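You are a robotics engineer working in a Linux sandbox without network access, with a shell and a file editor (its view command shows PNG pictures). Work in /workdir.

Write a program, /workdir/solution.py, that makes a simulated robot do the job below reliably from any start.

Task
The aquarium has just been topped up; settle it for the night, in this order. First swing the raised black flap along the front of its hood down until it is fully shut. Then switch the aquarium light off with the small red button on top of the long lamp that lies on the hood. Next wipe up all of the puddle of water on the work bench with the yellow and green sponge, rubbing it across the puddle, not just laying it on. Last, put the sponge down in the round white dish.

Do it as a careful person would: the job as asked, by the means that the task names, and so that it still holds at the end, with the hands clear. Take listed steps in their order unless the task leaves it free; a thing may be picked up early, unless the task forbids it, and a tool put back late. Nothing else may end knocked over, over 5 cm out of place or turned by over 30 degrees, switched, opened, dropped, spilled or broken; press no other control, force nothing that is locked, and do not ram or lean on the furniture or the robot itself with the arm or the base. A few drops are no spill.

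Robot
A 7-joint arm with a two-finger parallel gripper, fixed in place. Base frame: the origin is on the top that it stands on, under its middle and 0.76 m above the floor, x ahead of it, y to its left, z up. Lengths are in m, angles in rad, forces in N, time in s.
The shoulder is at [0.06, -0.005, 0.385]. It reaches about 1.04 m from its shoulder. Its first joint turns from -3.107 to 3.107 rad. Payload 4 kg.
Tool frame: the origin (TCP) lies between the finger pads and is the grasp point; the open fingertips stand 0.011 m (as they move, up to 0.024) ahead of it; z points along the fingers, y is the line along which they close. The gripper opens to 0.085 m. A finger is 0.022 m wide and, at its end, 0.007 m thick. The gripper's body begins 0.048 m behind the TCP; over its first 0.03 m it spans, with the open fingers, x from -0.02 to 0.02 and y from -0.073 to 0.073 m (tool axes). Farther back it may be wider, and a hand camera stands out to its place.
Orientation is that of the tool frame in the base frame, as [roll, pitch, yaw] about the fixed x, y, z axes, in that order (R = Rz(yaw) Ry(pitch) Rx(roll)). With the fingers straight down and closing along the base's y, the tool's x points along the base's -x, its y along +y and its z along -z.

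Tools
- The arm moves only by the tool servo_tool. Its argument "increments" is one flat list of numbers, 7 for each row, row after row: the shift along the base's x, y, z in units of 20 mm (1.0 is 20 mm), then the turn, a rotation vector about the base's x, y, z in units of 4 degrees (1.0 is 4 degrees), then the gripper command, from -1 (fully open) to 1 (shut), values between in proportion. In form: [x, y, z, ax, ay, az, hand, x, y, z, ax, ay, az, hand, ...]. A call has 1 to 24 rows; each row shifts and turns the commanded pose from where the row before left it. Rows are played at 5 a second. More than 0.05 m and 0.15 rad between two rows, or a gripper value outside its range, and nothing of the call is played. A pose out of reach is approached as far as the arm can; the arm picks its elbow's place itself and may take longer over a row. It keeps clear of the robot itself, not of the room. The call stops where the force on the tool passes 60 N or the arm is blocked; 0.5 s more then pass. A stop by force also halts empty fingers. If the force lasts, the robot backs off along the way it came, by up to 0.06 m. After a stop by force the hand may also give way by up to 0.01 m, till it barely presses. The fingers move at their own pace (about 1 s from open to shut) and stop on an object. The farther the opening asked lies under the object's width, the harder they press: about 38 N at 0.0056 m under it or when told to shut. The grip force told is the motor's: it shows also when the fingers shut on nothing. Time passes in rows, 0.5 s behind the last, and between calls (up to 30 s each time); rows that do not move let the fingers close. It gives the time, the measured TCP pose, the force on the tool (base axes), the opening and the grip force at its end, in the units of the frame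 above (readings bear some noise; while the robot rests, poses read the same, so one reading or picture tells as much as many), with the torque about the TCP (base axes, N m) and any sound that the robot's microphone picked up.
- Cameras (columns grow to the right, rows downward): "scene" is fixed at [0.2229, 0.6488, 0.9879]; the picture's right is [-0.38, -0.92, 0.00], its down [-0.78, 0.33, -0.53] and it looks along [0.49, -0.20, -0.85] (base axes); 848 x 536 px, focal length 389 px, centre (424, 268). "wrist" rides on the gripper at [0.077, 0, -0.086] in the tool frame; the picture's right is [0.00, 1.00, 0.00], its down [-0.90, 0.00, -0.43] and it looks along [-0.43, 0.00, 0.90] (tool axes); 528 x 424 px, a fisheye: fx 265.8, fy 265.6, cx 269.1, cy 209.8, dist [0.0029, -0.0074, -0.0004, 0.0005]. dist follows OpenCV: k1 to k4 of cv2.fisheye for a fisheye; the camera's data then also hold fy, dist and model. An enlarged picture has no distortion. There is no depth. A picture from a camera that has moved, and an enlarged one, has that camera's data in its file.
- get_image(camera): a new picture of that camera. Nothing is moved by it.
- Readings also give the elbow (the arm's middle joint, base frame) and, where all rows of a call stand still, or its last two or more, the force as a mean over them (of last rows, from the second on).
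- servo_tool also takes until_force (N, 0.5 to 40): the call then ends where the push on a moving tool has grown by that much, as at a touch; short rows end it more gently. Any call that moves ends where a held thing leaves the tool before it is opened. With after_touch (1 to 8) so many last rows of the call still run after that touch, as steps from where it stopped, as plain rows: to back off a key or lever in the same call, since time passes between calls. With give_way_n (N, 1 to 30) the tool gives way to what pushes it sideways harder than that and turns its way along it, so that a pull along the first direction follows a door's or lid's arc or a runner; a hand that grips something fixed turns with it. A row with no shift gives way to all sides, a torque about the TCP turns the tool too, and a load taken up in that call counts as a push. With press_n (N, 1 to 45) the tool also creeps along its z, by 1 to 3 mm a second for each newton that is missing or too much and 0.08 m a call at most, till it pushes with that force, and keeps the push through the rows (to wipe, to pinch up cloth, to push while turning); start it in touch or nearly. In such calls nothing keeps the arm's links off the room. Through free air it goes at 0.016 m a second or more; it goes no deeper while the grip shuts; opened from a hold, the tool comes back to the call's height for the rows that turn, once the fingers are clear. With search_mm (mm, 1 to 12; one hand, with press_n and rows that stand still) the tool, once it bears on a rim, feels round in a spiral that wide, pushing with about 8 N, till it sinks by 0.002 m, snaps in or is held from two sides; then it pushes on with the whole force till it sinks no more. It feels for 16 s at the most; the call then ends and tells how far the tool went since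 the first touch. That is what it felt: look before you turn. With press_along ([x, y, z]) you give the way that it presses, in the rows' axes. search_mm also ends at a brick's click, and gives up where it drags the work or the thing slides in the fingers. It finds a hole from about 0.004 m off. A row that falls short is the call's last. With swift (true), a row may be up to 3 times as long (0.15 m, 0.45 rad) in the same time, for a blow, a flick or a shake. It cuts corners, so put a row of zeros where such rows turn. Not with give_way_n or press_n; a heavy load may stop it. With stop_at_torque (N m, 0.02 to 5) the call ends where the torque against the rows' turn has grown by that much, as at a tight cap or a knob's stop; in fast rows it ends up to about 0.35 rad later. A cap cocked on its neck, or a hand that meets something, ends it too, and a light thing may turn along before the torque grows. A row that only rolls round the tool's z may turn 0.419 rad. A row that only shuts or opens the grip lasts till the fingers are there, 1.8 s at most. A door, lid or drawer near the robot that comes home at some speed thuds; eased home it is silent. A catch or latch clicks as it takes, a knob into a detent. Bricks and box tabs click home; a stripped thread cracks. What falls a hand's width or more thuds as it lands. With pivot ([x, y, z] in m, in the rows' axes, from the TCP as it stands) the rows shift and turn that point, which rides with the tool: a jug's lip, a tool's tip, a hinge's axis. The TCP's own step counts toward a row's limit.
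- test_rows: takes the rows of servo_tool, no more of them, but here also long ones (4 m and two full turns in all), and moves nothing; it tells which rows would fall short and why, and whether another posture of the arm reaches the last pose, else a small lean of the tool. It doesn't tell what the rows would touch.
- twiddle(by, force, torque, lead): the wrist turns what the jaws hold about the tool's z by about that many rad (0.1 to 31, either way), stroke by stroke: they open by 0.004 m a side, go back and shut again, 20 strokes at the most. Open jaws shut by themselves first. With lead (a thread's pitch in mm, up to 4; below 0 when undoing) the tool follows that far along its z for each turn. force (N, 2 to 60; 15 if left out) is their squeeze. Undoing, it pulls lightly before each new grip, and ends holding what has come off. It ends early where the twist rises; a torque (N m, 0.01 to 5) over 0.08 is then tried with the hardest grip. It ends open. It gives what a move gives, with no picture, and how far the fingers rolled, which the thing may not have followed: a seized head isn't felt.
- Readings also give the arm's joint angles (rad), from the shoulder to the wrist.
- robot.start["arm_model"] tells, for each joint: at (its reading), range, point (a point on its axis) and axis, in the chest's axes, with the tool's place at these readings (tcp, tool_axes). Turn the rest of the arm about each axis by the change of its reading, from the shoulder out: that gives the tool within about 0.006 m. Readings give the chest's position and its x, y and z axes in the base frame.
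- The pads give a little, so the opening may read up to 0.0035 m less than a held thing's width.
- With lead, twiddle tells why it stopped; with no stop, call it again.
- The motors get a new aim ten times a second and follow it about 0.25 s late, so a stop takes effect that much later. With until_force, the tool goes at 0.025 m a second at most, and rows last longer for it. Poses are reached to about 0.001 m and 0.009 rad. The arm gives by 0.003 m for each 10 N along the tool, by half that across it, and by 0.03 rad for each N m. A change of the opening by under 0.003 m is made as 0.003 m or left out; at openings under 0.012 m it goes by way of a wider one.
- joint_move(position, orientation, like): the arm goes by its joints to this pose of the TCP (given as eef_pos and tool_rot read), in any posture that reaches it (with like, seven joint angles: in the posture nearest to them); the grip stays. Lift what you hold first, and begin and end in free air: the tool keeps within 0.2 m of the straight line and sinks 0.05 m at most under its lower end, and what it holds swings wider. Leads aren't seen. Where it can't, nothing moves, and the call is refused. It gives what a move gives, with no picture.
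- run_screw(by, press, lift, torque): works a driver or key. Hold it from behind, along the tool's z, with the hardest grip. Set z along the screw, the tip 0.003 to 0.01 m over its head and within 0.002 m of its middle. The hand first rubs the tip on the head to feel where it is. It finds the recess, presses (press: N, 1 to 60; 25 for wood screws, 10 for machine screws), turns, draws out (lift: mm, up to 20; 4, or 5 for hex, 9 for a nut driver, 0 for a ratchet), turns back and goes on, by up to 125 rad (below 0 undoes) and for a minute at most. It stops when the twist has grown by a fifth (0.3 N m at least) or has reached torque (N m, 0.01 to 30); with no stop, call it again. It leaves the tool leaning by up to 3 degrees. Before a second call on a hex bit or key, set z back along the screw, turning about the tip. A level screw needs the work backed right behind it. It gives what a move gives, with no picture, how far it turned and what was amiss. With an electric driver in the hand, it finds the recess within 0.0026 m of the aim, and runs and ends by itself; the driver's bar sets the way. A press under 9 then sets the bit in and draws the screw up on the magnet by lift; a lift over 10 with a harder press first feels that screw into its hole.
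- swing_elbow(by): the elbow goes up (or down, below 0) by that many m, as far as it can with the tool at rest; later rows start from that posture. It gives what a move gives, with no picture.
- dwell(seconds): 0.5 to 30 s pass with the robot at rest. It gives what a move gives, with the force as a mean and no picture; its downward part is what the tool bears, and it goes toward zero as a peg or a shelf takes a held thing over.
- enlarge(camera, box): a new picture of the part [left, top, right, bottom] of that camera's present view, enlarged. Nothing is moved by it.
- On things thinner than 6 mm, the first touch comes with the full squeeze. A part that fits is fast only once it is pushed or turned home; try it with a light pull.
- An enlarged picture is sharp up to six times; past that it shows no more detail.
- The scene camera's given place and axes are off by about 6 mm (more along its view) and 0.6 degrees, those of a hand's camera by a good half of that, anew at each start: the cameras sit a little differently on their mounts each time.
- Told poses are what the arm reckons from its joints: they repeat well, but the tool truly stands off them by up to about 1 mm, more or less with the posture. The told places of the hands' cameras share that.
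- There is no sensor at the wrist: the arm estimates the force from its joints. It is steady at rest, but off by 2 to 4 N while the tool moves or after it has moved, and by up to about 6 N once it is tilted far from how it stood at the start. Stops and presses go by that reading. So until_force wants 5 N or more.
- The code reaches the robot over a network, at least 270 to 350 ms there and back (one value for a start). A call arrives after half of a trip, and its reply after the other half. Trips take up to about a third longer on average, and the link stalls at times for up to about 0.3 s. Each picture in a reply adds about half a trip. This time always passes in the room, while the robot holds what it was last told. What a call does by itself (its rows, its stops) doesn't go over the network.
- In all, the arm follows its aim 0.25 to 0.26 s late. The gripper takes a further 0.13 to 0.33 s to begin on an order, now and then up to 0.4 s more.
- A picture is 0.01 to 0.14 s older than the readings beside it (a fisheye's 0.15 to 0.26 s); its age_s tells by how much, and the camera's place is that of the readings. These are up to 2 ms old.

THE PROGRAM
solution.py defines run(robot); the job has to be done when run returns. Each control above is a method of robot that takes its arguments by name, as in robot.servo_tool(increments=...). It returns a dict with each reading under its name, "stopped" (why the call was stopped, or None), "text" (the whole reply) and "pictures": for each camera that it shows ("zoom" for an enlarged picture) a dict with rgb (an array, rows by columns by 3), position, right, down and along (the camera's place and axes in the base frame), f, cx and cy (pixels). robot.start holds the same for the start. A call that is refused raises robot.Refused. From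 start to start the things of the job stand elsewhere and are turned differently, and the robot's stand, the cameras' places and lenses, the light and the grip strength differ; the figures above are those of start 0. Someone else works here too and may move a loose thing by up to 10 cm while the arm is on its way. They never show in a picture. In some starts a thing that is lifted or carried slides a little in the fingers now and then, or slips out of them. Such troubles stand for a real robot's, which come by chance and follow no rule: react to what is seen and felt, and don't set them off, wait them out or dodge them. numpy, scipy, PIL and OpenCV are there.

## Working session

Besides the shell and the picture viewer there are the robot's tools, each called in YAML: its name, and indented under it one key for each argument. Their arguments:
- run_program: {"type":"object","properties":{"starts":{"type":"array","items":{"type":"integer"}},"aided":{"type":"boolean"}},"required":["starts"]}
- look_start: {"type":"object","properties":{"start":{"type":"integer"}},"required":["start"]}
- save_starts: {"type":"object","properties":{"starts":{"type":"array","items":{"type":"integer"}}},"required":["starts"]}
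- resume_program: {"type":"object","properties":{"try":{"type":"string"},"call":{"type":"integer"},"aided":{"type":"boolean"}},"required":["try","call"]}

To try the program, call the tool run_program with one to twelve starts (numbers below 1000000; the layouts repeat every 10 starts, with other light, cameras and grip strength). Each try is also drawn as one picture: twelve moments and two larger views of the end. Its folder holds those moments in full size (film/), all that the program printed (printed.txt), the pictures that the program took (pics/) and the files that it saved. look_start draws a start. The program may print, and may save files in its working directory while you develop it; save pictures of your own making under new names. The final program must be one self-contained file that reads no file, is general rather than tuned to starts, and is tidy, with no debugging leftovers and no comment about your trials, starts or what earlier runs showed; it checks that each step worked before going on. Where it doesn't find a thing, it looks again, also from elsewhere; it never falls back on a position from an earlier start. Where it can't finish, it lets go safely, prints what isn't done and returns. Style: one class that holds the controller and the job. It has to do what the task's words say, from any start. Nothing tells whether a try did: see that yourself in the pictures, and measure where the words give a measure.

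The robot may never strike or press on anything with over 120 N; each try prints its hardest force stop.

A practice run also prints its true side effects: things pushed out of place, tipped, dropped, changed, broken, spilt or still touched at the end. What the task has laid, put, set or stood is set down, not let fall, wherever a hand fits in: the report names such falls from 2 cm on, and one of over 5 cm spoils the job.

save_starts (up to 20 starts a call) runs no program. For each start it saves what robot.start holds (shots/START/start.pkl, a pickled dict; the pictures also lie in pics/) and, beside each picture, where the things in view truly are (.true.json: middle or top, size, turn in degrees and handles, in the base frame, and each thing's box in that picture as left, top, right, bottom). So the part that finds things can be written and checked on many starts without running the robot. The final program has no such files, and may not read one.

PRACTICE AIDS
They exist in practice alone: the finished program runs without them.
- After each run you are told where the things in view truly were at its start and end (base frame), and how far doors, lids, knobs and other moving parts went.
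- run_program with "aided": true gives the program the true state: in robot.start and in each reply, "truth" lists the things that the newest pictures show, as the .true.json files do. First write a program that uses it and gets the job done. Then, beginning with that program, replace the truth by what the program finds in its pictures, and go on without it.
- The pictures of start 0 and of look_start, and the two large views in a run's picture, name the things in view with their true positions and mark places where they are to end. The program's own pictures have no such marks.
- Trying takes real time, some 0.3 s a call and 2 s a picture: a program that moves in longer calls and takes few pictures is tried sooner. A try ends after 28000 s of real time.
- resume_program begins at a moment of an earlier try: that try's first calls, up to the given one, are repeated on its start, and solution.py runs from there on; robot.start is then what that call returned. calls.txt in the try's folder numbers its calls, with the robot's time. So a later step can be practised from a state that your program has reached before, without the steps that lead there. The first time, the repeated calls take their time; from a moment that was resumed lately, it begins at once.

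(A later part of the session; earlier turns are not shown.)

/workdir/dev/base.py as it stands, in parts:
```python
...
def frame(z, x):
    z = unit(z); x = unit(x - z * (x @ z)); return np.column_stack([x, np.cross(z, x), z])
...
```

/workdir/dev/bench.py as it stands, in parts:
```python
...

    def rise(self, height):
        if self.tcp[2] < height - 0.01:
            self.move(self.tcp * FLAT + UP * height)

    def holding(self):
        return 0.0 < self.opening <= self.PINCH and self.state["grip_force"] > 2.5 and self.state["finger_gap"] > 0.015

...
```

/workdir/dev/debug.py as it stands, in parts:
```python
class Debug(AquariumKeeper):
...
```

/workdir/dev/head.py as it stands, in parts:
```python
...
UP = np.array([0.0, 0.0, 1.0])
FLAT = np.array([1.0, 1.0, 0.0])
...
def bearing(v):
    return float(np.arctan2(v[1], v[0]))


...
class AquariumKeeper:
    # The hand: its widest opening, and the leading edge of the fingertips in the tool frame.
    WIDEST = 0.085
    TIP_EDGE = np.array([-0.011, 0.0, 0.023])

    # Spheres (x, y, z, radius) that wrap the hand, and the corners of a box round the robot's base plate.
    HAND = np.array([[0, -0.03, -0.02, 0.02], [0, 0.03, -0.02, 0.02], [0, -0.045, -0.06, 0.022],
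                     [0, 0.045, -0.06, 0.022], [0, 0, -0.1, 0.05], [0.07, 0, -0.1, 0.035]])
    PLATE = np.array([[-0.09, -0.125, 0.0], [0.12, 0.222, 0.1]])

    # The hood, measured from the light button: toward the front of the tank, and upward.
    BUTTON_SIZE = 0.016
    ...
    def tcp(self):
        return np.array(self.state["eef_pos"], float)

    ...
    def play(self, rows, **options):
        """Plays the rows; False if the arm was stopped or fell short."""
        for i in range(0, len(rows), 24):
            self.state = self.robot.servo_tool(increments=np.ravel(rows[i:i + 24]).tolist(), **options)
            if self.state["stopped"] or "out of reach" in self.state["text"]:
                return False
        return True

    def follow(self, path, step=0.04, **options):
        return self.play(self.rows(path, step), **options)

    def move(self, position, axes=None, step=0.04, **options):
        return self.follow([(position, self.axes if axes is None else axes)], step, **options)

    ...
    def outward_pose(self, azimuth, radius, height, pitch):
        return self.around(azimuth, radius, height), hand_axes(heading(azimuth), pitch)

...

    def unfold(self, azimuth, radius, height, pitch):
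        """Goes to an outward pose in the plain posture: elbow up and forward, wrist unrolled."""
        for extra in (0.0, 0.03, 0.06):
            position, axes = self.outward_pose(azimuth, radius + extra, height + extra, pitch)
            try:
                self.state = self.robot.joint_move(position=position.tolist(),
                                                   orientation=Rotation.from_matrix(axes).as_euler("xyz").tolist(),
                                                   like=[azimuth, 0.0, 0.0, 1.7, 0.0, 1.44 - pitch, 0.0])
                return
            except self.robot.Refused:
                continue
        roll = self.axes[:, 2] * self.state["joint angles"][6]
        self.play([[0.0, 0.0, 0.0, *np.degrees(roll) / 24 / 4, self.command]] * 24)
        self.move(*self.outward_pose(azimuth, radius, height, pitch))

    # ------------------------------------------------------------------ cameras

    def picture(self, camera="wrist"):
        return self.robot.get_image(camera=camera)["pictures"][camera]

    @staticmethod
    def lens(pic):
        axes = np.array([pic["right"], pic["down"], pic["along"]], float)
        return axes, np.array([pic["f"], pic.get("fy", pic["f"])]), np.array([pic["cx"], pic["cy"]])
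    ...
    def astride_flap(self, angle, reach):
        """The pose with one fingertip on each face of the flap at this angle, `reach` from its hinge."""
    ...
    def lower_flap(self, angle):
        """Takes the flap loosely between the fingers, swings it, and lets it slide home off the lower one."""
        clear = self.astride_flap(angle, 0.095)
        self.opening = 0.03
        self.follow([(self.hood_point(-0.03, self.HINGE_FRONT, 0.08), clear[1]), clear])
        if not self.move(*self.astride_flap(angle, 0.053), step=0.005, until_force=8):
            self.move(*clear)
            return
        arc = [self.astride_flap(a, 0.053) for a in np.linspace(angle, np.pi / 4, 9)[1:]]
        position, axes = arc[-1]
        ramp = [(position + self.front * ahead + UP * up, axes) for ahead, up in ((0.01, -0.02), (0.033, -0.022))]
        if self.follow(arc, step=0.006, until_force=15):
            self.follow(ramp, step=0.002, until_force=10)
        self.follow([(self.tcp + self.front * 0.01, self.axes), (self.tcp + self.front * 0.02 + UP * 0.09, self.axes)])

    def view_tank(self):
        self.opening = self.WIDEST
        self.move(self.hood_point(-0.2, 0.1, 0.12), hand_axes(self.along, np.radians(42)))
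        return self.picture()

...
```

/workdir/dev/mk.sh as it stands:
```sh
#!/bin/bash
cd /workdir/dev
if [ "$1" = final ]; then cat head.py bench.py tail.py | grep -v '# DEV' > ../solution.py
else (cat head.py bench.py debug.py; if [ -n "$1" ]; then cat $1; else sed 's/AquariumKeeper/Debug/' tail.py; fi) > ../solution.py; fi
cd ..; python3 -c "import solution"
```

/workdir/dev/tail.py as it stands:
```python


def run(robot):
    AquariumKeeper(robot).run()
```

```bash
cd /workdir/dev; tail -8 ../runs/015_start109/calls.txt; cat > ex5.py <<'E'


def run(robot):
    robot.start.setdefault("arm_model", {'point': [[0, 0, 0], [0.06, 0, 0]]})
    k = Debug(robot); k.shoulder = np.array([0.06, 0, 0.385]); k.opening = 0.03
    print(k.state['joint angles'], k.state['elbow'])
    try:
        k.state = robot.swing_elbow(by=0.1); print(k.state['text'])
    except robot.Refused as e: print('refused', e)
    print(k.move(k.tcp + [-0.02, 0, 0.09]), k.state['joint angles'], k.state['elbow'])
    try:
        k.state = robot.swing_elbow(by=0.1); print(k.state['joint angles'], k.state['elbow'], k.state['text'].split('\n')[0])
        k.state = robot.swing_elbow(by=0.1); print(k.state['joint angles'], k.state['elbow'], k.state['text'].split('\n')[0])
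    except robot.Refused as e: print('refused', e)
E
./mk.sh ex5.py
```

```text
16 31.5 s servo_tool
17 35.6 s servo_tool
18 41.3 s servo_tool
19 42.3 s servo_tool
20 43.9 s servo_tool
21 44.2 s get_image
22 46.0 s servo_tool
23 47.2 s servo_tool
```

resume_program:
  try: "runs/015_start109"
  call: 19
  aided: true

```text
start 109: the program ran to its end; ended at 47 s after 4 calls; force stops 0; side effects: sponge was laid on the spill, not wiped over it; picture: runs/016_start109/film.png
truly, at the start (base frame, m): feeding flap middle [0.362, 0.827, 0.373], turned to 85.0 degrees (shut 0.0, open 100.0); strip light button middle [0.44, 0.661, 0.385], slid to -0.0 (shut 0.0, open 0.003); sponge middle [0.336, 0.159, 0.016]; plastic dish middle [0.47, 0.19, 0.025], turned -90.0 degrees; postcard middle [0.65, 0.35, 0.414], turned -90.0 degrees; book middle [0.55, -0.197, 0.672], turned -90.0 degrees; book middle [0.55, -0.23, 0.68], turned -90.0 degrees
truly, at the end (base frame, m): feeding flap middle [0.326, 0.827, 0.332], turned to -0.0 degrees (shut 0.0, open 100.0); strip light button middle [0.441, 0.661, 0.385], slid to -0.0 (shut 0.0, open 0.003); sponge middle [0.336, 0.159, 0.016]; plastic dish middle [0.47, 0.19, 0.025], turned -90.0 degrees; woodgrain film middle [0.385, 0.831, 0.361], turned -90.0 degrees; aquarium strip light middle [0.436, 0.832, 0.358], turned -90.0 degrees; aquarium hood middle [0.424, 0.843, 0.324], turned -90.0 degrees; photo strip middle [0.629, 0.675, 0.616], turned -90.0 degrees
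truly, parts that move: feeding flap turns from 0 (shut) to 100 (open) degrees: 85 at the start, -0 to 85 on the way, -0 at the end; strip light button slides from 0 (shut) to 3 (open) mm: -0 at the start, -0 to -0 on the way, -0 at the end
[1.939, 0.663, 0.691, 1.593, 0.606, 0.389, -0.211] [-0.0281, 0.247, 0.7141]
clock: 43.4
eef_pos: [0.275, 0.6486, 0.3665]
tool_rot: [2.286, -0.361, 1.955]
ft_force: [0.6, 0.4, -0.7]
moment: [0.08, 0.37, 0.19]
finger_gap: 0.03
grip_force: 0.1
joint angles: [1.939, 0.663, 0.691, 1.593, 0.606, 0.389, -0.211]
elbow: [-0.0281, 0.247, 0.7141]
out of reach, approached as far as the arm can: row 1
chest position: [-0.0, 0.0001, 0.3847]
chest axes: [[1.0, 0.0, 0.0], [0.0, 1.0, 0.0], [0.0, 0.0, 1.0]]
False [1.939, 0.663, 0.691, 1.593, 0.606, 0.389, -0.211] [-0.0281, 0.247, 0.7141]
[1.939, 0.663, 0.691, 1.593, 0.606, 0.389, -0.211] [-0.0281, 0.247, 0.7141] clock: 45.6
[1.939, 0.663, 0.691, 1.593, 0.606, 0.389, -0.211] [-0.0281, 0.247, 0.7141] clock: 46.7
```

```bash
cd /workdir/dev; cat > ex5.py <<'E'


def run(robot):
    robot.start.setdefault("arm_model", {'point': [[0, 0, 0], [0.06, 0, 0]]})
    k = Debug(robot); k.shoulder = np.array([0.06, 0, 0.385]); k.opening = 0.03
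    for d in ([1,0,0],[-1,0,0],[0,1,0],[0,-1,0],[0,0,1],[0,0,-1],[2,0,1],[0.2,0,0]):
        print(d, robot.test_rows(increments=[*d,0,0,0,0.3])['text'][:200])
    for d in ([1,0,0],[-1,0,0],[0,1,0],[0,-1,0],[0,0,1],[0,0,-1]):
        print('rot', d, robot.test_rows(increments=[0,0,0,*d,0.3])['text'][:100])
    try:
        k.state = robot.swing_elbow(by=-0.03); print(k.state['joint angles'], k.state['elbow'])
    except robot.Refused as e: print('refused', e)
    try:
        k.state = robot.joint_move(position=(k.tcp + [0.0, 0, 0.1]).tolist(), orientation=k.state['tool_rot'], like=[1.4, 0.5, 0, 1.5, 1.0, 0.7, 0]); print(k.state['joint angles'], k.state['elbow'])
    except robot.Refused as e: print('refused', e)
E
./mk.sh ex5.py
```

```text
(no output)
```

resume_program:
  try: "runs/015_start109"
  call: 19
  aided: true

```text
start 109: the program ran to its end; ended at 52 s after 16 calls; force stops 0; side effects: sponge was laid on the spill, not wiped over it; picture: runs/017_start109/film.png
truly, at the start (base frame, m): feeding flap middle [0.362, 0.827, 0.373], turned to 85.0 degrees (shut 0.0, open 100.0); strip light button middle [0.44, 0.661, 0.385], slid to -0.0 (shut 0.0, open 0.003); sponge middle [0.336, 0.159, 0.016]; plastic dish middle [0.47, 0.19, 0.025], turned -90.0 degrees; postcard middle [0.65, 0.35, 0.414], turned -90.0 degrees; book middle [0.55, -0.197, 0.672], turned -90.0 degrees; book middle [0.55, -0.23, 0.68], turned -90.0 degrees
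truly, at the end (base frame, m): feeding flap middle [0.326, 0.827, 0.332], turned to -0.0 degrees (shut 0.0, open 100.0); strip light button middle [0.441, 0.661, 0.385], slid to -0.0 (shut 0.0, open 0.003); plastic dish middle [0.47, 0.19, 0.025], turned -90.0 degrees; woodgrain film middle [0.385, 0.831, 0.361], turned -90.0 degrees; aquarium strip light middle [0.436, 0.832, 0.358], turned -90.0 degrees; aquarium hood middle [0.424, 0.843, 0.324], turned -90.0 degrees; photo strip middle [0.629, 0.675, 0.616], turned -90.0 degrees
truly, parts that move: feeding flap turns from 0 (shut) to 100 (open) degrees: 85 at the start, -0 to 85 on the way, -0 at the end; strip light button slides from 0 (shut) to 3 (open) mm: -0 at the start, -0 to -0 on the way, -0 at the end
[1, 0, 0] every row is in reach
[-1, 0, 0] would fall short: row 1 (row 1: the arm would meet the robot's body; short by 0.02 m and 0.0 rad; another posture of the arm reaches the last pose)
[0, 1, 0] every row is in reach
[0, -1, 0] would fall short: row 1 (row 1: the arm would meet the robot's body; short by 0.02 m and 0.0 rad; another posture of the arm reaches the last pose)
[0, 0, 1] would fall short: row 1 (row 1: the arm would meet the robot's body; short by 0.02 m and 0.0 rad; another posture of the arm reaches the last pose)
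[0, 0, -1] every row is in reach
[2, 0, 1] every row is in reach
[0.2, 0, 0] every row is in reach
rot [1, 0, 0] every row is in reach
rot [-1, 0, 0] every row is in reach
rot [0, 1, 0] would fall short: row 1 (row 1: the arm would meet the robot's body; short by 0.0 m and 0.07 rad; an
rot [0, -1, 0] every row is in reach
rot [0, 0, 1] would fall short: row 1 (row 1: the arm would meet the robot's body; short by 0.0 m and 0.07 rad; an
rot [0, 0, -1] every row is in reach
[1.967, 0.677, 0.738, 1.595, 0.539, 0.375, -0.155] [-0.0368, 0.2489, 0.7101]
[1.52, 0.487, 0.005, 1.41, 0.96, 0.792, -0.269] [0.075, 0.1972, 0.757]
```

```bash
cd /workdir/dev; python3 - <<'E'
s=open('head.py').read()
old=s[s.index("    def unfold(self"):s.index("    # ------------------------------------------------------------------ cameras")]
new='''    def repose(self, position, axes, like):
        """Goes to a pose by the joints, in the posture nearest to `like`; False if that is refused."""
        try:
            self.state = self.robot.joint_move(position=position.tolist(), like=like,
                                               orientation=Rotation.from_matrix(axes).as_euler("xyz").tolist())
        except self.robot.Refused:
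            return False
        return True

    def unfold(self, azimuth, radius, height, pitch):
        """Goes to an outward pose in the plain posture: elbow up and forward, wrist unrolled."""
        like = [azimuth, 0.0, 0.0, 1.7, 0.0, 1.44 - pitch, 0.0]
        for extra in (0.0, 0.03, 0.06):
            if self.repose(*self.outward_pose(azimuth, radius + extra, height + extra, pitch), like):
                return
        roll = self.axes[:, 2] * self.state["joint angles"][6]
        self.play([[0.0, 0.0, 0.0, *np.degrees(roll) / 24 / 4, self.command]] * 24)
        self.move(*self.outward_pose(azimuth, radius, height, pitch))

    def rise(self, height):
        """Lifts the tool to at least this height, with the elbow set upright if the robot's body is in its way."""
        goal = self.tcp * FLAT + UP * height
        if self.tcp[2] < height - 0.01 and not self.move(goal) and not self.state["stopped"]:
            like = list(self.state["joint angles"])
            like[0], like[2] = bearing(goal - self.axes[:, 2] * self.HAND_LENGTH - self.shoulder), 0.0
            self.repose(goal, self.axes, like)

'''
s=s.replace(old,new)
s=s.replace('''    # The hand: its widest opening, and the leading edge of the fingertips in the tool frame.
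    WIDEST = 0.085
''','''    # The hand: its widest opening, its length from the wrist, and the fingertips' leading edge in the tool frame.
    WIDEST, HAND_LENGTH = 0.085, 0.31
''')
old=s[s.index("        arc = [self.astride_flap(a, 0.053)"):s.index("    def view_tank")]
new='''        arc = [self.astride_flap(a, 0.053) for a in np.linspace(angle, np.radians(60), 6)[1:]]
        position, axes = arc[-1]
        ramp = [(position + self.front * ahead + UP * up, axes)
                for ahead, up in ((0.0155, -0.015), (0.0235, -0.034), (0.048, -0.035))]
        if self.follow(arc + ramp[:2], step=0.004, until_force=15):
            self.follow(ramp[2:], step=0.0015, until_force=10)
        self.move(self.tcp + self.front * 0.008 + UP * 0.014)
        self.rise(self.button[2] + 0.07)

'''
s=s.replace(old,new)
open('head.py','w').write(s)
s=open('bench.py').read()
old=s[s.index("    def rise(self"):s.index("    def holding")]
s=s.replace(old,'')
open('bench.py','w').write(s)
E
./mk.sh
```

```text
(no output)
```

run_program:
  starts: [109,119,123,124,126,131]

```text
start 109: the program ran to its end; ended at 133 s after 77 calls; force stops 0; side effects: none; picture: runs/018_start109/film.png
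truly, at the start (base frame, m): feeding flap middle [0.362, 0.827, 0.373], turned to 85.0 degrees (shut 0.0, open 100.0); strip light button middle [0.44, 0.661, 0.385], slid to -0.0 (shut 0.0, open 0.003); sponge middle [0.336, 0.159, 0.016]; plastic dish middle [0.47, 0.19, 0.025], turned -90.0 degrees; postcard middle [0.65, 0.35, 0.414], turned -90.0 degrees; book middle [0.55, -0.197, 0.672], turned -90.0 degrees; book middle [0.55, -0.23, 0.68], turned -90.0 degrees
truly, at the end (base frame, m): feeding flap middle [0.326, 0.827, 0.332], turned to -0.0 degrees (shut 0.0, open 100.0); strip light button middle [0.44, 0.661, 0.385], slid to -0.0 (shut 0.0, open 0.003); sponge middle [0.468, 0.191, 0.036]; plastic dish middle [0.47, 0.19, 0.025], turned -90.0 degrees; strip light plug middle [0.638, 0.15, 0.14], turned -90.0 degrees; lid middle [0.5, 0.04, 0.104], turned -90.0 degrees; filter plug middle [0.638, 0.04, 0.14], turned -90.0 degrees; fish flakes middle [0.5, 0.04, 0.055], turned -90.0 degrees; postcard middle [0.65, 0.35, 0.414], turned -90.0 degrees
truly, parts that move: feeding flap turns from 0 (shut) to 100 (open) degrees: 85 at the start, -0 to 85 on the way, -0 at the end; strip light button slides from 0 (shut) to 3 (open) mm: -0 at the start, -0 to 1 on the way, -0 at the end; filter button slides from 0 (shut) to 3 (open) mm: -0 at the start, -0 to -0 on the way, -0 at the end
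Flap shut, light off, puddle wiped up, sponge in the dish.

start 119: the program ran to its end; ended at 134 s after 76 calls; force stops 0; side effects: none; picture: runs/018_start119/film.png
truly, at the start (base frame, m): feeding flap middle [0.362, 0.827, 0.373], turned to 85.0 degrees (shut 0.0, open 100.0); strip light button middle [0.44, 0.661, 0.385], slid to -0.0 (shut 0.0, open 0.003); sponge middle [0.336, 0.159, 0.016]; plastic dish middle [0.47, 0.19, 0.025], turned -90.0 degrees
truly, at the end (base frame, m): feeding flap middle [0.326, 0.827, 0.332], turned to -0.0 degrees (shut 0.0, open 100.0); strip light button middle [0.44, 0.661, 0.385], slid to -0.0 (shut 0.0, open 0.003); sponge middle [0.466, 0.19, 0.035]; plastic dish middle [0.469, 0.19, 0.025], turned -90.0 degrees; strip light plug middle [0.638, 0.15, 0.14], turned -90.0 degrees; lid middle [0.5, 0.04, 0.104], turned -90.0 degrees; filter plug middle [0.638, 0.04, 0.14], turned -90.0 degrees; fish flakes middle [0.5, 0.04, 0.055], turned -90.0 degrees; postcard middle [0.65, 0.35, 0.414], turned -90.0 degrees
truly, parts that move: feeding flap turns from 0 (shut) to 100 (open) degrees: 85 at the start, -0 to 85 on the way, -0 at the end; strip light button slides from 0 (shut) to 3 (open) mm: -0 at the start, -0 to 1.7 on the way, -0 at the end; filter button slides from 0 (shut) to 3 (open) mm: -0 at the start, -0 to -0 on the way, -0 at the end
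Flap shut, light off, puddle wiped up, sponge in the dish.

start 123: the program ran to its end; ended at 137 s after 76 calls; force stops 0; side effects: none; picture: runs/018_start123/film.png
truly, at the start (base frame, m): feeding flap middle [0.362, 0.827, 0.373], turned to 85.0 degrees (shut 0.0, open 100.0); strip light button middle [0.44, 0.661, 0.385], slid to -0.0 (shut 0.0, open 0.003); sponge middle [0.312, 0.132, 0.016]; plastic dish middle [0.47, 0.19, 0.025], turned -90.0 degrees; postcard middle [0.65, 0.35, 0.414], turned -90.0 degrees; large black framed picture middle [0.64, 0.516, 0.709], turned -90.0 degrees; red goldfish middle [0.331, 0.665, 0.302], turned 94.0 degrees
truly, at the end (base frame, m): feeding flap middle [0.326, 0.827, 0.332], turned to -0.0 degrees (shut 0.0, open 100.0); strip light button middle [0.441, 0.661, 0.385], slid to -0.0 (shut 0.0, open 0.003); sponge middle [0.468, 0.19, 0.036]; plastic dish middle [0.47, 0.19, 0.025], turned -90.0 degrees; strip light plug middle [0.638, 0.15, 0.14], turned -90.0 degrees; lid middle [0.5, 0.04, 0.104], turned -90.0 degrees; filter plug middle [0.638, 0.04, 0.14], turned -90.0 degrees; fish flakes middle [0.5, 0.04, 0.055], turned -90.0 degrees; postcard middle [0.65, 0.35, 0.414], turned -90.0 degrees
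truly, parts that move: feeding flap turns from 0 (shut) to 100 (open) degrees: 85 at the start, -0 to 85 on the way, -0 at the end; strip light button slides from 0 (shut) to 3 (open) mm: -0 at the start, -0 to 1.9 on the way, -0 at the end; filter button slides from 0 (shut) to 3 (open) mm: -0 at the start, -0 to -0 on the way, -0 at the end
Flap shut, light off, puddle wiped up, sponge in the dish.

start 124: the program ran to its end; ended at 141 s after 76 calls; force stops 0; side effects: none; picture: runs/018_start124/film.png
truly, at the start (base frame, m): feeding flap middle [0.877, -0.362, 0.373], turned to 85.0 degrees (shut 0.0, open 100.0); strip light button middle [0.711, -0.44, 0.385], slid to -0.0 (shut 0.0, open 0.003); sponge middle [0.175, -0.314, 0.016]; plastic dish middle [0.297, -0.469, 0.025], turned 86.0 degrees
truly, at the end (base frame, m): feeding flap middle [0.877, -0.326, 0.332], turned to -0.0 degrees (shut 0.0, open 100.0); strip light button middle [0.711, -0.44, 0.385], slid to -0.0 (shut 0.0, open 0.003); sponge middle [0.298, -0.469, 0.035]; plastic dish middle [0.297, -0.469, 0.025], turned 86.0 degrees; strip light plug middle [0.2, -0.638, 0.14], turned 180.0 degrees; lid middle [0.09, -0.5, 0.104], turned 180.0 degrees; postcard middle [0.4, -0.65, 0.414], turned 180.0 degrees; filter plug middle [0.09, -0.638, 0.14], turned 180.0 degrees; fish flakes middle [0.09, -0.5, 0.055], turned 180.0 degrees
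truly, parts that move: feeding flap turns from 0 (shut) to 100 (open) degrees: 85 at the start, -0 to 85 on the way, -0 at the end; strip light button slides from 0 (shut) to 3 (open) mm: -0 at the start, -0 to 1.8 on the way, -0 at the end; filter button slides from 0 (shut) to 3 (open) mm: -0 at the start, -0 to -0 on the way, -0 at the end
Flap shut, light off, puddle wiped up, sponge in the dish.

start 126: the program ran to its end; ended at 135 s after 76 calls; force stops 0; side effects: none; picture: runs/018_start126/film.png
truly, at the start (base frame, m): feeding flap middle [0.876, 0.365, 0.373], turned to 85.0 degrees (shut 0.0, open 100.0); strip light button middle [0.814, 0.192, 0.385], slid to -0.0 (shut 0.0, open 0.003); sponge middle [0.346, -0.097, 0.016]; plastic dish middle [0.493, -0.162, 0.025], turned -52.0 degrees
truly, at the end (base frame, m): feeding flap middle [0.85, 0.39, 0.332], turned to -0.0 degrees (shut 0.0, open 100.0); strip light button middle [0.814, 0.192, 0.385], slid to -0.0 (shut 0.0, open 0.003); sponge middle [0.492, -0.164, 0.036]; plastic dish middle [0.493, -0.162, 0.025], turned -53.0 degrees; strip light plug middle [0.593, -0.31, 0.14], turned -135.0 degrees; lid middle [0.417, -0.29, 0.104], turned -135.0 degrees; filter plug middle [0.515, -0.387, 0.14], turned -135.0 degrees; fish flakes middle [0.417, -0.29, 0.055], turned -135.0 degrees; postcard middle [0.742, -0.176, 0.414], turned -135.0 degrees
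truly, parts that move: feeding flap turns from 0 (shut) to 100 (open) degrees: 85 at the start, -0 to 85 on the way, -0 at the end; strip light button slides from 0 (shut) to 3 (open) mm: -0 at the start, -0 to 1.8 on the way, -0 at the end; filter button slides from 0 (shut) to 3 (open) mm: -0 at the start, -0 to -0 on the way, -0 at the end
Flap shut, light off, puddle wiped up, sponge in the dish.

start 131: the program ran to its end; ended at 134 s after 76 calls; force stops 0; side effects: none; picture: runs/018_start131/film.png
truly, at the start (base frame, m): feeding flap middle [0.876, 0.365, 0.373], turned to 85.0 degrees (shut 0.0, open 100.0); strip light button middle [0.814, 0.192, 0.385], slid to -0.0 (shut 0.0, open 0.003); sponge middle [0.397, -0.085, 0.016]; plastic dish middle [0.502, -0.163, 0.025], turned -135.0 degrees
truly, at the end (base frame, m): feeding flap middle [0.85, 0.39, 0.332], turned to -0.0 degrees (shut 0.0, open 100.0); strip light button middle [0.814, 0.192, 0.385], slid to -0.0 (shut 0.0, open 0.003); sponge middle [0.501, -0.161, 0.036]; plastic dish middle [0.502, -0.163, 0.025], turned -135.0 degrees; strip light plug middle [0.593, -0.31, 0.14], turned -135.0 degrees; lid middle [0.417, -0.29, 0.104], turned -135.0 degrees; filter plug middle [0.515, -0.387, 0.14], turned -135.0 degrees; fish flakes middle [0.417, -0.29, 0.055], turned -135.0 degrees; postcard middle [0.742, -0.176, 0.414], turned -135.0 degrees
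truly, parts that move: feeding flap turns from 0 (shut) to 100 (open) degrees: 85 at the start, -0 to 85 on the way, -0 at the end; strip light button slides from 0 (shut) to 3 (open) mm: -0 at the start, -0 to 1.8 on the way, -0 at the end; filter button slides from 0 (shut) to 3 (open) mm: -0 at the start, -0 to -0 on the way, -0 at the end
Flap shut, light off, puddle wiped up, sponge in the dish.
```

```bash
cd /workdir; cat dev/mk.sh; wc -l dev/head.py dev/bench.py dev/tail.py dev/debug.py; cat dev/head.py
```

```text
#!/bin/bash
cd /workdir/dev
if [ "$1" = final ]; then cat head.py bench.py tail.py | grep -v '# DEV' > ../solution.py
else (cat head.py bench.py debug.py; if [ -n "$1" ]; then cat $1; else sed 's/AquariumKeeper/Debug/' tail.py; fi) > ../solution.py; fi
cd ..; python3 -c "import solution"
  436 dev/head.py
  358 dev/bench.py
    4 dev/tail.py
   24 dev/debug.py
  822 total
"""Settles an aquarium for the night: flap shut, light off, puddle wiped up, sponge in its dish."""
import cv2
import numpy as np
from scipy.ndimage import median_filter
from scipy.spatial.transform import Rotation

UP = np.array([0.0, 0.0, 1.0])
FLAT = np.array([1.0, 1.0, 0.0])


def unit(v):
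    return np.asarray(v, float) / np.linalg.norm(v)


def heading(angle):
    return np.array([np.cos(angle), np.sin(angle), 0.0])


def bearing(v):
    return float(np.arctan2(v[1], v[0]))


def wrap(angle):
    return (angle + np.pi) % (2 * np.pi) - np.pi


def hand_axes(facing, pitch):
    """Tool axes with the camera toward `facing` and the fingers pitched that way from straight down."""
    z = facing * np.sin(pitch) - UP * np.cos(pitch)
    x = facing * np.cos(pitch) + UP * np.sin(pitch)
    return np.column_stack([x, np.cross(z, x), z])


def disc(radius):
    return cv2.getStructuringElement(cv2.MORPH_ELLIPSE, (2 * radius + 1, 2 * radius + 1))


def blur(image, sigma):
    return cv2.GaussianBlur(image.astype(np.float32), (0, 0), sigma)


def grown(mask, cells):
    """The mask widened by so many cells, or narrowed if they are negative."""
    return (cv2.dilate if cells > 0 else cv2.erode)(mask.astype(np.uint8), disc(abs(cells))) > 0


def blobs(mask, least, most):
    """The connected parts of a mask that have between `least` and `most` cells."""
    count, labels, stats, _ = cv2.connectedComponentsWithStats(mask.astype(np.uint8), connectivity=4)
    return [labels == i for i in range(1, count) if least <= stats[i, cv2.CC_STAT_AREA] <= most]


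def require(condition, trouble):
    if not condition:
        raise RuntimeError(trouble)


class AquariumKeeper:
    # The hand: its widest opening, its length from the wrist, and the fingertips' leading edge in the tool frame.
    WIDEST, HAND_LENGTH = 0.085, 0.31
    TIP_EDGE = np.array([-0.011, 0.0, 0.023])

    # Spheres (x, y, z, radius) that wrap the hand, and the corners of a box round the robot's base plate.
    HAND = np.array([[0, -0.03, -0.02, 0.02], [0, 0.03, -0.02, 0.02], [0, -0.045, -0.06, 0.022],
                     [0, 0.045, -0.06, 0.022], [0, 0, -0.1, 0.05], [0.07, 0, -0.1, 0.035]])
    PLATE = np.array([[-0.09, -0.125, 0.0], [0.12, 0.222, 0.1]])

    # The hood, measured from the light button: toward the front of the tank, and upward.
    BUTTON_SIZE = 0.016
    LAMP_FRONT, LAMP_UP = 0.028, -0.003
    HINGE_FRONT, HINGE_UP = 0.074, -0.052
    OPENING_FRONT = 0.143
    FLAP_ANGLE = np.radians(85)

    # The things on the bench, and the cell size of the grids on which they are looked for.
    SPONGE = np.array([0.09, 0.06, 0.032])
    DISH_RADIUS, DISH_HEIGHT = 0.065, 0.051
    SEAT_IN_DISH = 0.02
    CELL = 0.002

    # Work on the bench: the hand leans so as to reach close to the base, and carries just over the dish's rim.
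    LEAN = np.radians(-15)
    CARRY = 0.105
    PINCH = 0.036

    def __init__(self, robot):
        self.robot = robot
        self.state = robot.start
        self.opening = self.WIDEST
        self.shoulder = np.array(robot.start["arm_model"]["point"][1]) + robot.start["chest position"]
        self.button = self.along = self.front = None
        self.wood = self.sponge = self.dish = None
        self.overviews = {}

    # ------------------------------------------------------------------ motion

    @property
    def tcp(self):
        return np.array(self.state["eef_pos"], float)

    @property
    def axes(self):
        return Rotation.from_euler("xyz", self.state["tool_rot"]).as_matrix()

    @property
    def command(self):
        return 1 - 2 * self.opening / self.WIDEST

    def rows(self, path, step, turn=0.13):
        """Servo rows that lead from the present pose through a list of (position, axes)."""
        rows, (p0, r0) = [], (self.tcp, self.axes)
        for p1, r1 in path:
            shift, spin = p1 - p0, Rotation.from_matrix(r1 @ r0.T).as_rotvec()
            n = max(1, int(np.ceil(max(np.linalg.norm(shift) / step, np.linalg.norm(spin) / turn))))
            rows += [[*(shift / n / 0.02), *(np.degrees(spin) / n / 4), self.command]] * n
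            p0, r0 = p1, r1
        return rows

    def play(self, rows, **options):
        """Plays the rows; False if the arm was stopped or fell short."""
        for i in range(0, len(rows), 24):
            self.state = self.robot.servo_tool(increments=np.ravel(rows[i:i + 24]).tolist(), **options)
            if self.state["stopped"] or "out of reach" in self.state["text"]:
                return False
        return True

    def follow(self, path, step=0.04, **options):
        return self.play(self.rows(path, step), **options)

    def move(self, position, axes=None, step=0.04, **options):
        return self.follow([(position, self.axes if axes is None else axes)], step, **options)

    def set_fingers(self, opening):
        self.opening = opening
        self.play([[0.0] * 6 + [self.command]] * 2)

    def around(self, azimuth, radius, height):
        return self.shoulder * FLAT + heading(azimuth) * radius + UP * height

    def outward_pose(self, azimuth, radius, height, pitch):
        return self.around(azimuth, radius, height), hand_axes(heading(azimuth), pitch)

    def arc_to(self, position, facing, pitch):
        """Poses on a way round the shoulder, on which the wrist does not roll through its back."""
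        def polar(point, direction, tilt):
            out = (point - self.shoulder) * FLAT
            return np.array([bearing(out), np.linalg.norm(out), point[2], wrap(bearing(direction) - bearing(out)), tilt])

        now = unit(np.cross(UP, self.axes[:, 1]))
        first = polar(self.tcp, now, np.arctan2(self.axes[:, 2] @ now, -self.axes[2, 2]))
        last = polar(position, facing, pitch)
        turn = np.hypot(last[0] + last[3] - first[0] - first[3], last[4] - first[4])
        count = int(max(np.linalg.norm(position - self.tcp) / 0.035, turn / 0.125)) + 1
        return [(self.around(azimuth, radius, height), hand_axes(heading(azimuth + roll), tilt))
                for azimuth, radius, height, roll, tilt in np.linspace(first, last, count + 1)[1:]]

    def swing(self, position, facing, pitch):
        return self.follow(self.arc_to(position, facing, pitch))

    def outward(self, point):
        return unit((point - self.shoulder) * FLAT)

    def clears_plate(self, position, axes):
        centres = position + self.HAND[:, :3] @ axes.T
        return np.min(np.linalg.norm(centres - np.clip(centres, *self.PLATE), axis=1) - self.HAND[:, 3]) > 0.012

    def can_follow(self, path):
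        if not all(self.clears_plate(*pose) for pose in path):
            return False
        rows = self.rows(path[::len(path) // 12 + 1] + path[-1:], step=1.0, turn=1.0)
        return "every row is in reach" in self.robot.test_rows(increments=np.ravel(rows).tolist())["text"]

    def repose(self, position, axes, like):
        """Goes to a pose by the joints, in the posture nearest to `like`; False if that is refused."""
        try:
            self.state = self.robot.joint_move(position=position.tolist(), like=like,
                                               orientation=Rotation.from_matrix(axes).as_euler("xyz").tolist())
        except self.robot.Refused:
            return False
        return True

    def unfold(self, azimuth, radius, height, pitch):
        """Goes to an outward pose in the plain posture: elbow up and forward, wrist unrolled."""
        like = [azimuth, 0.0, 0.0, 1.7, 0.0, 1.44 - pitch, 0.0]
        for extra in (0.0, 0.03, 0.06):
            if self.repose(*self.outward_pose(azimuth, radius + extra, height + extra, pitch), like):
                return
        roll = self.axes[:, 2] * self.state["joint angles"][6]
        self.play([[0.0, 0.0, 0.0, *np.degrees(roll) / 24 / 4, self.command]] * 24)
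        self.move(*self.outward_pose(azimuth, radius, height, pitch))

    def rise(self, height):
        """Lifts the tool to at least this height, with the elbow set upright if the robot's body is in its way."""
        goal = self.tcp * FLAT + UP * height
        if self.tcp[2] < height - 0.01 and not self.move(goal) and not self.state["stopped"]:
            like = list(self.state["joint angles"])
            like[0], like[2] = bearing(goal - self.axes[:, 2] * self.HAND_LENGTH - self.shoulder), 0.0
            self.repose(goal, self.axes, like)

    # ------------------------------------------------------------------ cameras

    def picture(self, camera="wrist"):
        return self.robot.get_image(camera=camera)["pictures"][camera]

    @staticmethod
    def lens(pic):
        axes = np.array([pic["right"], pic["down"], pic["along"]], float)
        return axes, np.array([pic["f"], pic.get("fy", pic["f"])]), np.array([pic["cx"], pic["cy"]])

    @staticmethod
    def bend(pic, angle):
        return angle * np.polyval([*pic["dist"][::-1], 1.0], angle * angle)

    def pixel(self, pic, points):
        axes, focal, centre = self.lens(pic)
        q = (np.asarray(points, float) - pic["position"]) @ axes.T
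        if pic.get("model") == "fisheye":
            off = np.maximum(np.hypot(q[..., 0], q[..., 1]), 1e-9)
            scale = self.bend(pic, np.minimum(np.arctan2(off, q[..., 2]), 1.6)) / off
        else:
            scale = 1 / np.maximum(q[..., 2], 1e-3)
        return q[..., :2] * scale[..., None] * focal + centre

    def ray(self, pic, pixels):
        axes, focal, centre = self.lens(pic)
        m = (np.asarray(pixels, float) - centre) / focal
        off = np.maximum(np.linalg.norm(m, axis=-1, keepdims=True), 1e-9)
        if pic.get("model") == "fisheye":
            angle = off
            for _ in range(5):
                angle = angle + off - self.bend(pic, angle)
        else:
            angle = np.arctan(off)
        return np.concatenate([m / off * np.sin(angle), np.cos(angle)], -1) @ axes

    def sample(self, pic, image, points):
        """The values of an image made from the picture at a grid of points; 0 outside the picture."""
        uv = self.pixel(pic, points).astype(np.float32)
        return cv2.remap(image, uv[..., 0], uv[..., 1], cv2.INTER_LINEAR)

    @staticmethod
    def meet(origins, rays):
        """The point nearest to all rays, and by how much they miss it."""
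        across = [np.eye(3) - np.outer(d, d) for d in rays]
        point = np.linalg.lstsq(sum(across), sum(m @ o for m, o in zip(across, origins)), rcond=None)[0]
        return point, max(np.linalg.norm(m @ (point - o)) for m, o in zip(across, origins))

    # ------------------------------------------------------------------ finding the aquarium

    def find_tank(self, pics):
        """The azimuth of the place where the pictures show bright, pinkish, grainy gravel, or None."""
        steps = np.arange(-1.1, 1.1, 0.02)
        x, y = np.meshgrid(steps, steps)
        votes = np.zeros(x.shape)
        for pic in pics:
            r, g, b = cv2.split(blur(pic["rgb"], 2))
            grey = pic["rgb"].mean(2)
            grain = blur(np.abs(blur(grey, 0.8) - blur(grey, 2.5)), 3)
            gravel = blur((g > 100) & (r > g) & (b > 0.95 * g) & (r + b > 2.06 * g) & (grain > 4), 12)
            for z in (0.1, 0.2):
                votes += self.sample(pic, gravel, np.dstack([x, y, np.full(x.shape, z)])) / 2
        votes[np.abs(np.hypot(x, y) - 0.8) > 0.3] = 0
        best = np.unravel_index(votes.argmax(), votes.shape)
        return bearing([x[best], y[best]] - self.shoulder[:2]) if votes[best] > 0.3 else None

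    def red_spots(self, pic):
        """The ray to each small red spot on a dark ground, with the angle that it spans."""
        r, g, b = cv2.split(blur(pic["rgb"], 0.7))
        redness = r - np.maximum(g, b)
        spots = []
        for blob in blobs((redness > 0.3 * r) & (redness > 25), 10, 2500):
            halo = grown(blob, 2)
            ring = grown(blob, 3 + int(0.6 * blob.sum() ** 0.5)) & ~halo
            level = np.percentile(redness[blob], 75)
            if np.percentile(redness[ring], 90) < 0.3 * level and np.percentile(r[ring], 90) < 0.8 * np.median(r[blob]):
                v, u = np.nonzero(halo & (redness > 0.5 * level))
                spots.append((self.ray(pic, [u.mean(), v.mean()]), np.sqrt(len(u)) / pic["f"]))
        return spots

    def find_button(self, first, second):
        """The red spot of the button's size that both pictures agree on, or None."""
        found, others = [], self.red_spots(second)
        for ray1, span1 in self.red_spots(first):
            for ray2, span2 in others:
                point, miss = self.meet([first["position"], second["position"]], [ray1, ray2])
                sizes = [span1 * (point - first["position"]) @ ray1, span2 * (point - second["position"]) @ ray2]
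                misfit = np.abs(np.array(sizes) - self.BUTTON_SIZE)
                if miss < 0.005 and misfit.max() < 0.006 and np.linalg.norm(point - self.shoulder) < 1.0:
                    found.append((miss + misfit.mean(), point))
        return min(found, key=lambda f: f[0])[1] if found else None

    def hood_strips(self, pic, light, frame, offsets):
        """The brightness along lines on the hood that run at these offsets in front of the button."""
        button, along, front = frame
        stations = np.arange(-0.03, 0.3, 0.01)
        points = button + UP * self.HINGE_UP + stations[:, None, None] * along + np.asarray(offsets)[:, None] * front
        return stations, self.sample(pic, light, points)

    def opening_glow(self, pic, light, frame):
        """How much brighter than the lamp's housing the place of the hood's opening is."""
        strips = self.hood_strips(pic, light, frame, [0.0, 0.02, 0.11, 0.12, 0.13])[1]
        return np.percentile(strips[:, 2:].mean(1), 25) - np.percentile(strips[:, :2], 75)

    def find_hood(self, pic, button):
        """The hood's long and forward directions from the front edge of its lit opening, or None."""
        light = blur(pic["rgb"].min(2), 0.7)
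        turns = bearing(button - self.shoulder) + np.radians(np.arange(-90, 91, 1.5))
        frames = [(button, heading(turn), heading(turn + side * np.pi / 2)) for turn in turns for side in (1, -1)]
        _, along, front = frame = max(frames, key=lambda f: self.opening_glow(pic, light, f))
        if self.opening_glow(pic, light, frame) < 50:
            return None
        offsets = np.arange(0.11, 0.18, 0.0005)
        for _ in range(2):
            stations, strips = self.hood_strips(pic, light, (button, along, front), offsets)
            strips = blur(strips, 1.5)
            dark = strips < 0.5 * np.percentile(strips[:, :40], 75, axis=1, keepdims=True)
            edge = offsets[cv2.erode(dark.astype(np.uint8), np.ones((1, 9), np.uint8), anchor=(0, 0)).argmax(1)]
            i, j = np.triu_indices(len(edge), 8)
            slope = np.median((edge[j] - edge[i]) / (stations[j] - stations[i]))
            offset = np.median(edge - slope * stations)
            straight = np.mean(np.abs(edge - offset - slope * stations) < 0.003)
            along, front = unit(along + slope * front), unit(front - slope * along)
        return (along, front) if straight > 0.6 and abs(offset - self.OPENING_FRONT) < 0.012 else None

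    def sight_hood(self, poses):
        """Looks from one pose after another until two pictures give the button and the hood's directions."""
        pics = []
        for pose in poses:
            self.move(*pose)
            latest = self.picture()
            for earlier in pics:
                button = self.find_button(earlier, latest)
                hood = button is not None and (self.find_hood(earlier, button) or self.find_hood(latest, button))
                if hood:
                    self.button, (self.along, self.front) = button, hood
                    return True
            pics.append(latest)
        return False

    def hood_point(self, along, front, up):
        return self.button + self.along * along + self.front * front + UP * up

    def locate_hood(self):
        pitch = np.radians(47)
        pics = list(self.robot.start["pictures"].values())
        azimuth = self.find_tank(pics)
        for turn in (0.0, 1.0, -1.0):
            if azimuth is None:
                self.unfold(turn, 0.4, 0.65, pitch)
                pics.append(self.picture())
                azimuth = self.find_tank(pics)
        require(azimuth is not None, "the aquarium was not found")
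        self.unfold(azimuth + 0.1, 0.56, 0.58, pitch)
        far = [self.outward_pose(azimuth + turn, 0.56, 0.58, pitch) for turn in (0.1, -0.1, 0.25, -0.25)]
        require(self.sight_hood(far), "the light button and the open flap were not found")
        places = (-0.11, 0.12, 0.12), (-0.06, 0.02, 0.09), (-0.08, 0.1, 0.09), (-0.12, 0.02, 0.12)
        near = [(self.hood_point(*place), hand_axes(self.along, np.radians(40))) for place in places]
        require(self.sight_hood(near), "the light button was not found again from close by")
        height = self.tap(0.0, self.LAMP_FRONT, self.LAMP_UP, margin=0.02, force=7)
        require(height is not None, "the lamp was not felt where it was seen")
        self.button[2] += height - self.LAMP_UP

    # ------------------------------------------------------------------ flap and light

    def tap(self, along, front, up, margin, force):
        """Presses down on the hood with shut fingers and lifts off; the height at which they bore, or None."""
        axes = hand_axes(self.along, np.radians(35))
        goal = self.hood_point(along, front, up) - axes @ self.TIP_EDGE
        above = goal + UP * (0.05 - min(up, 0.0) / 2)
        self.opening = 0.0
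        require(self.move(above, axes), "the hand did not get above the hood")
        self.set_fingers(0.0)
        self.move(goal + UP * margin, axes)
        self.move(goal - UP * margin, axes, step=0.003, until_force=force)
        height = up + (self.tcp - goal)[2] if self.state["stopped"] else None
        self.move(above, axes)
        return height

    def astride_flap(self, angle, reach):
        """The pose with one fingertip on each face of the flap at this angle, `reach` from its hinge."""
        outward = self.front * np.cos(angle) + UP * np.sin(angle)
        lean = np.radians(30)
        z = self.along * np.sin(lean) - outward * np.cos(lean)
        x = self.along * np.cos(lean) + outward * np.sin(lean)
        axes = np.column_stack([x, np.cross(z, x), z])
        return self.hood_point(-0.01, self.HINGE_FRONT, self.HINGE_UP) + outward * reach - axes @ self.TIP_EDGE, axes

    def lower_flap(self, angle):
        """Takes the flap loosely between the fingers, swings it, and lets it slide home off the lower one."""
        clear = self.astride_flap(angle, 0.095)
        self.opening = 0.03
        self.follow([(self.hood_point(-0.03, self.HINGE_FRONT, 0.08), clear[1]), clear])
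        if not self.move(*self.astride_flap(angle, 0.053), step=0.005, until_force=8):
            self.move(*clear)
            return
        arc = [self.astride_flap(a, 0.053) for a in np.linspace(angle, np.radians(60), 6)[1:]]
        position, axes = arc[-1]
        ramp = [(position + self.front * ahead + UP * up, axes)
                for ahead, up in ((0.0155, -0.015), (0.0235, -0.034), (0.048, -0.035))]
        if self.follow(arc + ramp[:2], step=0.004, until_force=15):
            self.follow(ramp[2:], step=0.0015, until_force=10)
        self.move(self.tcp + self.front * 0.008 + UP * 0.014)
        self.rise(self.button[2] + 0.07)

    def view_tank(self):
        self.opening = self.WIDEST
        self.move(self.hood_point(-0.2, 0.1, 0.12), hand_axes(self.along, np.radians(42)))
        return self.picture()

    def shut_flap(self):
        self.locate_hood()
        for change in (0, -10, 10, -20):
            self.lower_flap(self.FLAP_ANGLE + np.radians(change))
            pic = self.view_tank()
            if self.opening_glow(pic, blur(pic["rgb"].min(2), 0.7), (self.button, self.along, self.front)) > 30:
                continue
            for force in (8, 20):
                height = self.tap(0.0, 0.13, self.HINGE_UP, margin=0.015, force=force)
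                if height is not None and abs(height - self.HINGE_UP) < 0.004:
                    return
        raise RuntimeError("the flap did not come down flat")

    def tank_brightness(self):
        """The brightness of the tank's end glass."""
        glass = [[self.hood_point(-0.07, front, up) for front in np.linspace(0.0, 0.12, 25)]
                 for up in np.linspace(-0.26, -0.14, 25)]
        pic = self.view_tank()
        return float(self.sample(pic, pic["rgb"].mean(2).astype(np.float32), np.array(glass)).mean())

    def switch_light_off(self):
        lit = self.tank_brightness()
        for front, force in ((0.0, 10), (0.0, 18), (0.006, 18), (-0.006, 18), (0.0, 30), (0.0, 40)):
            self.tap(0.0, front, 0.0, margin=0.015 + force * 0.0002, force=force)
            if self.tank_brightness() < 0.75 * lit:
                return
        raise RuntimeError("the tank stayed lit")
```

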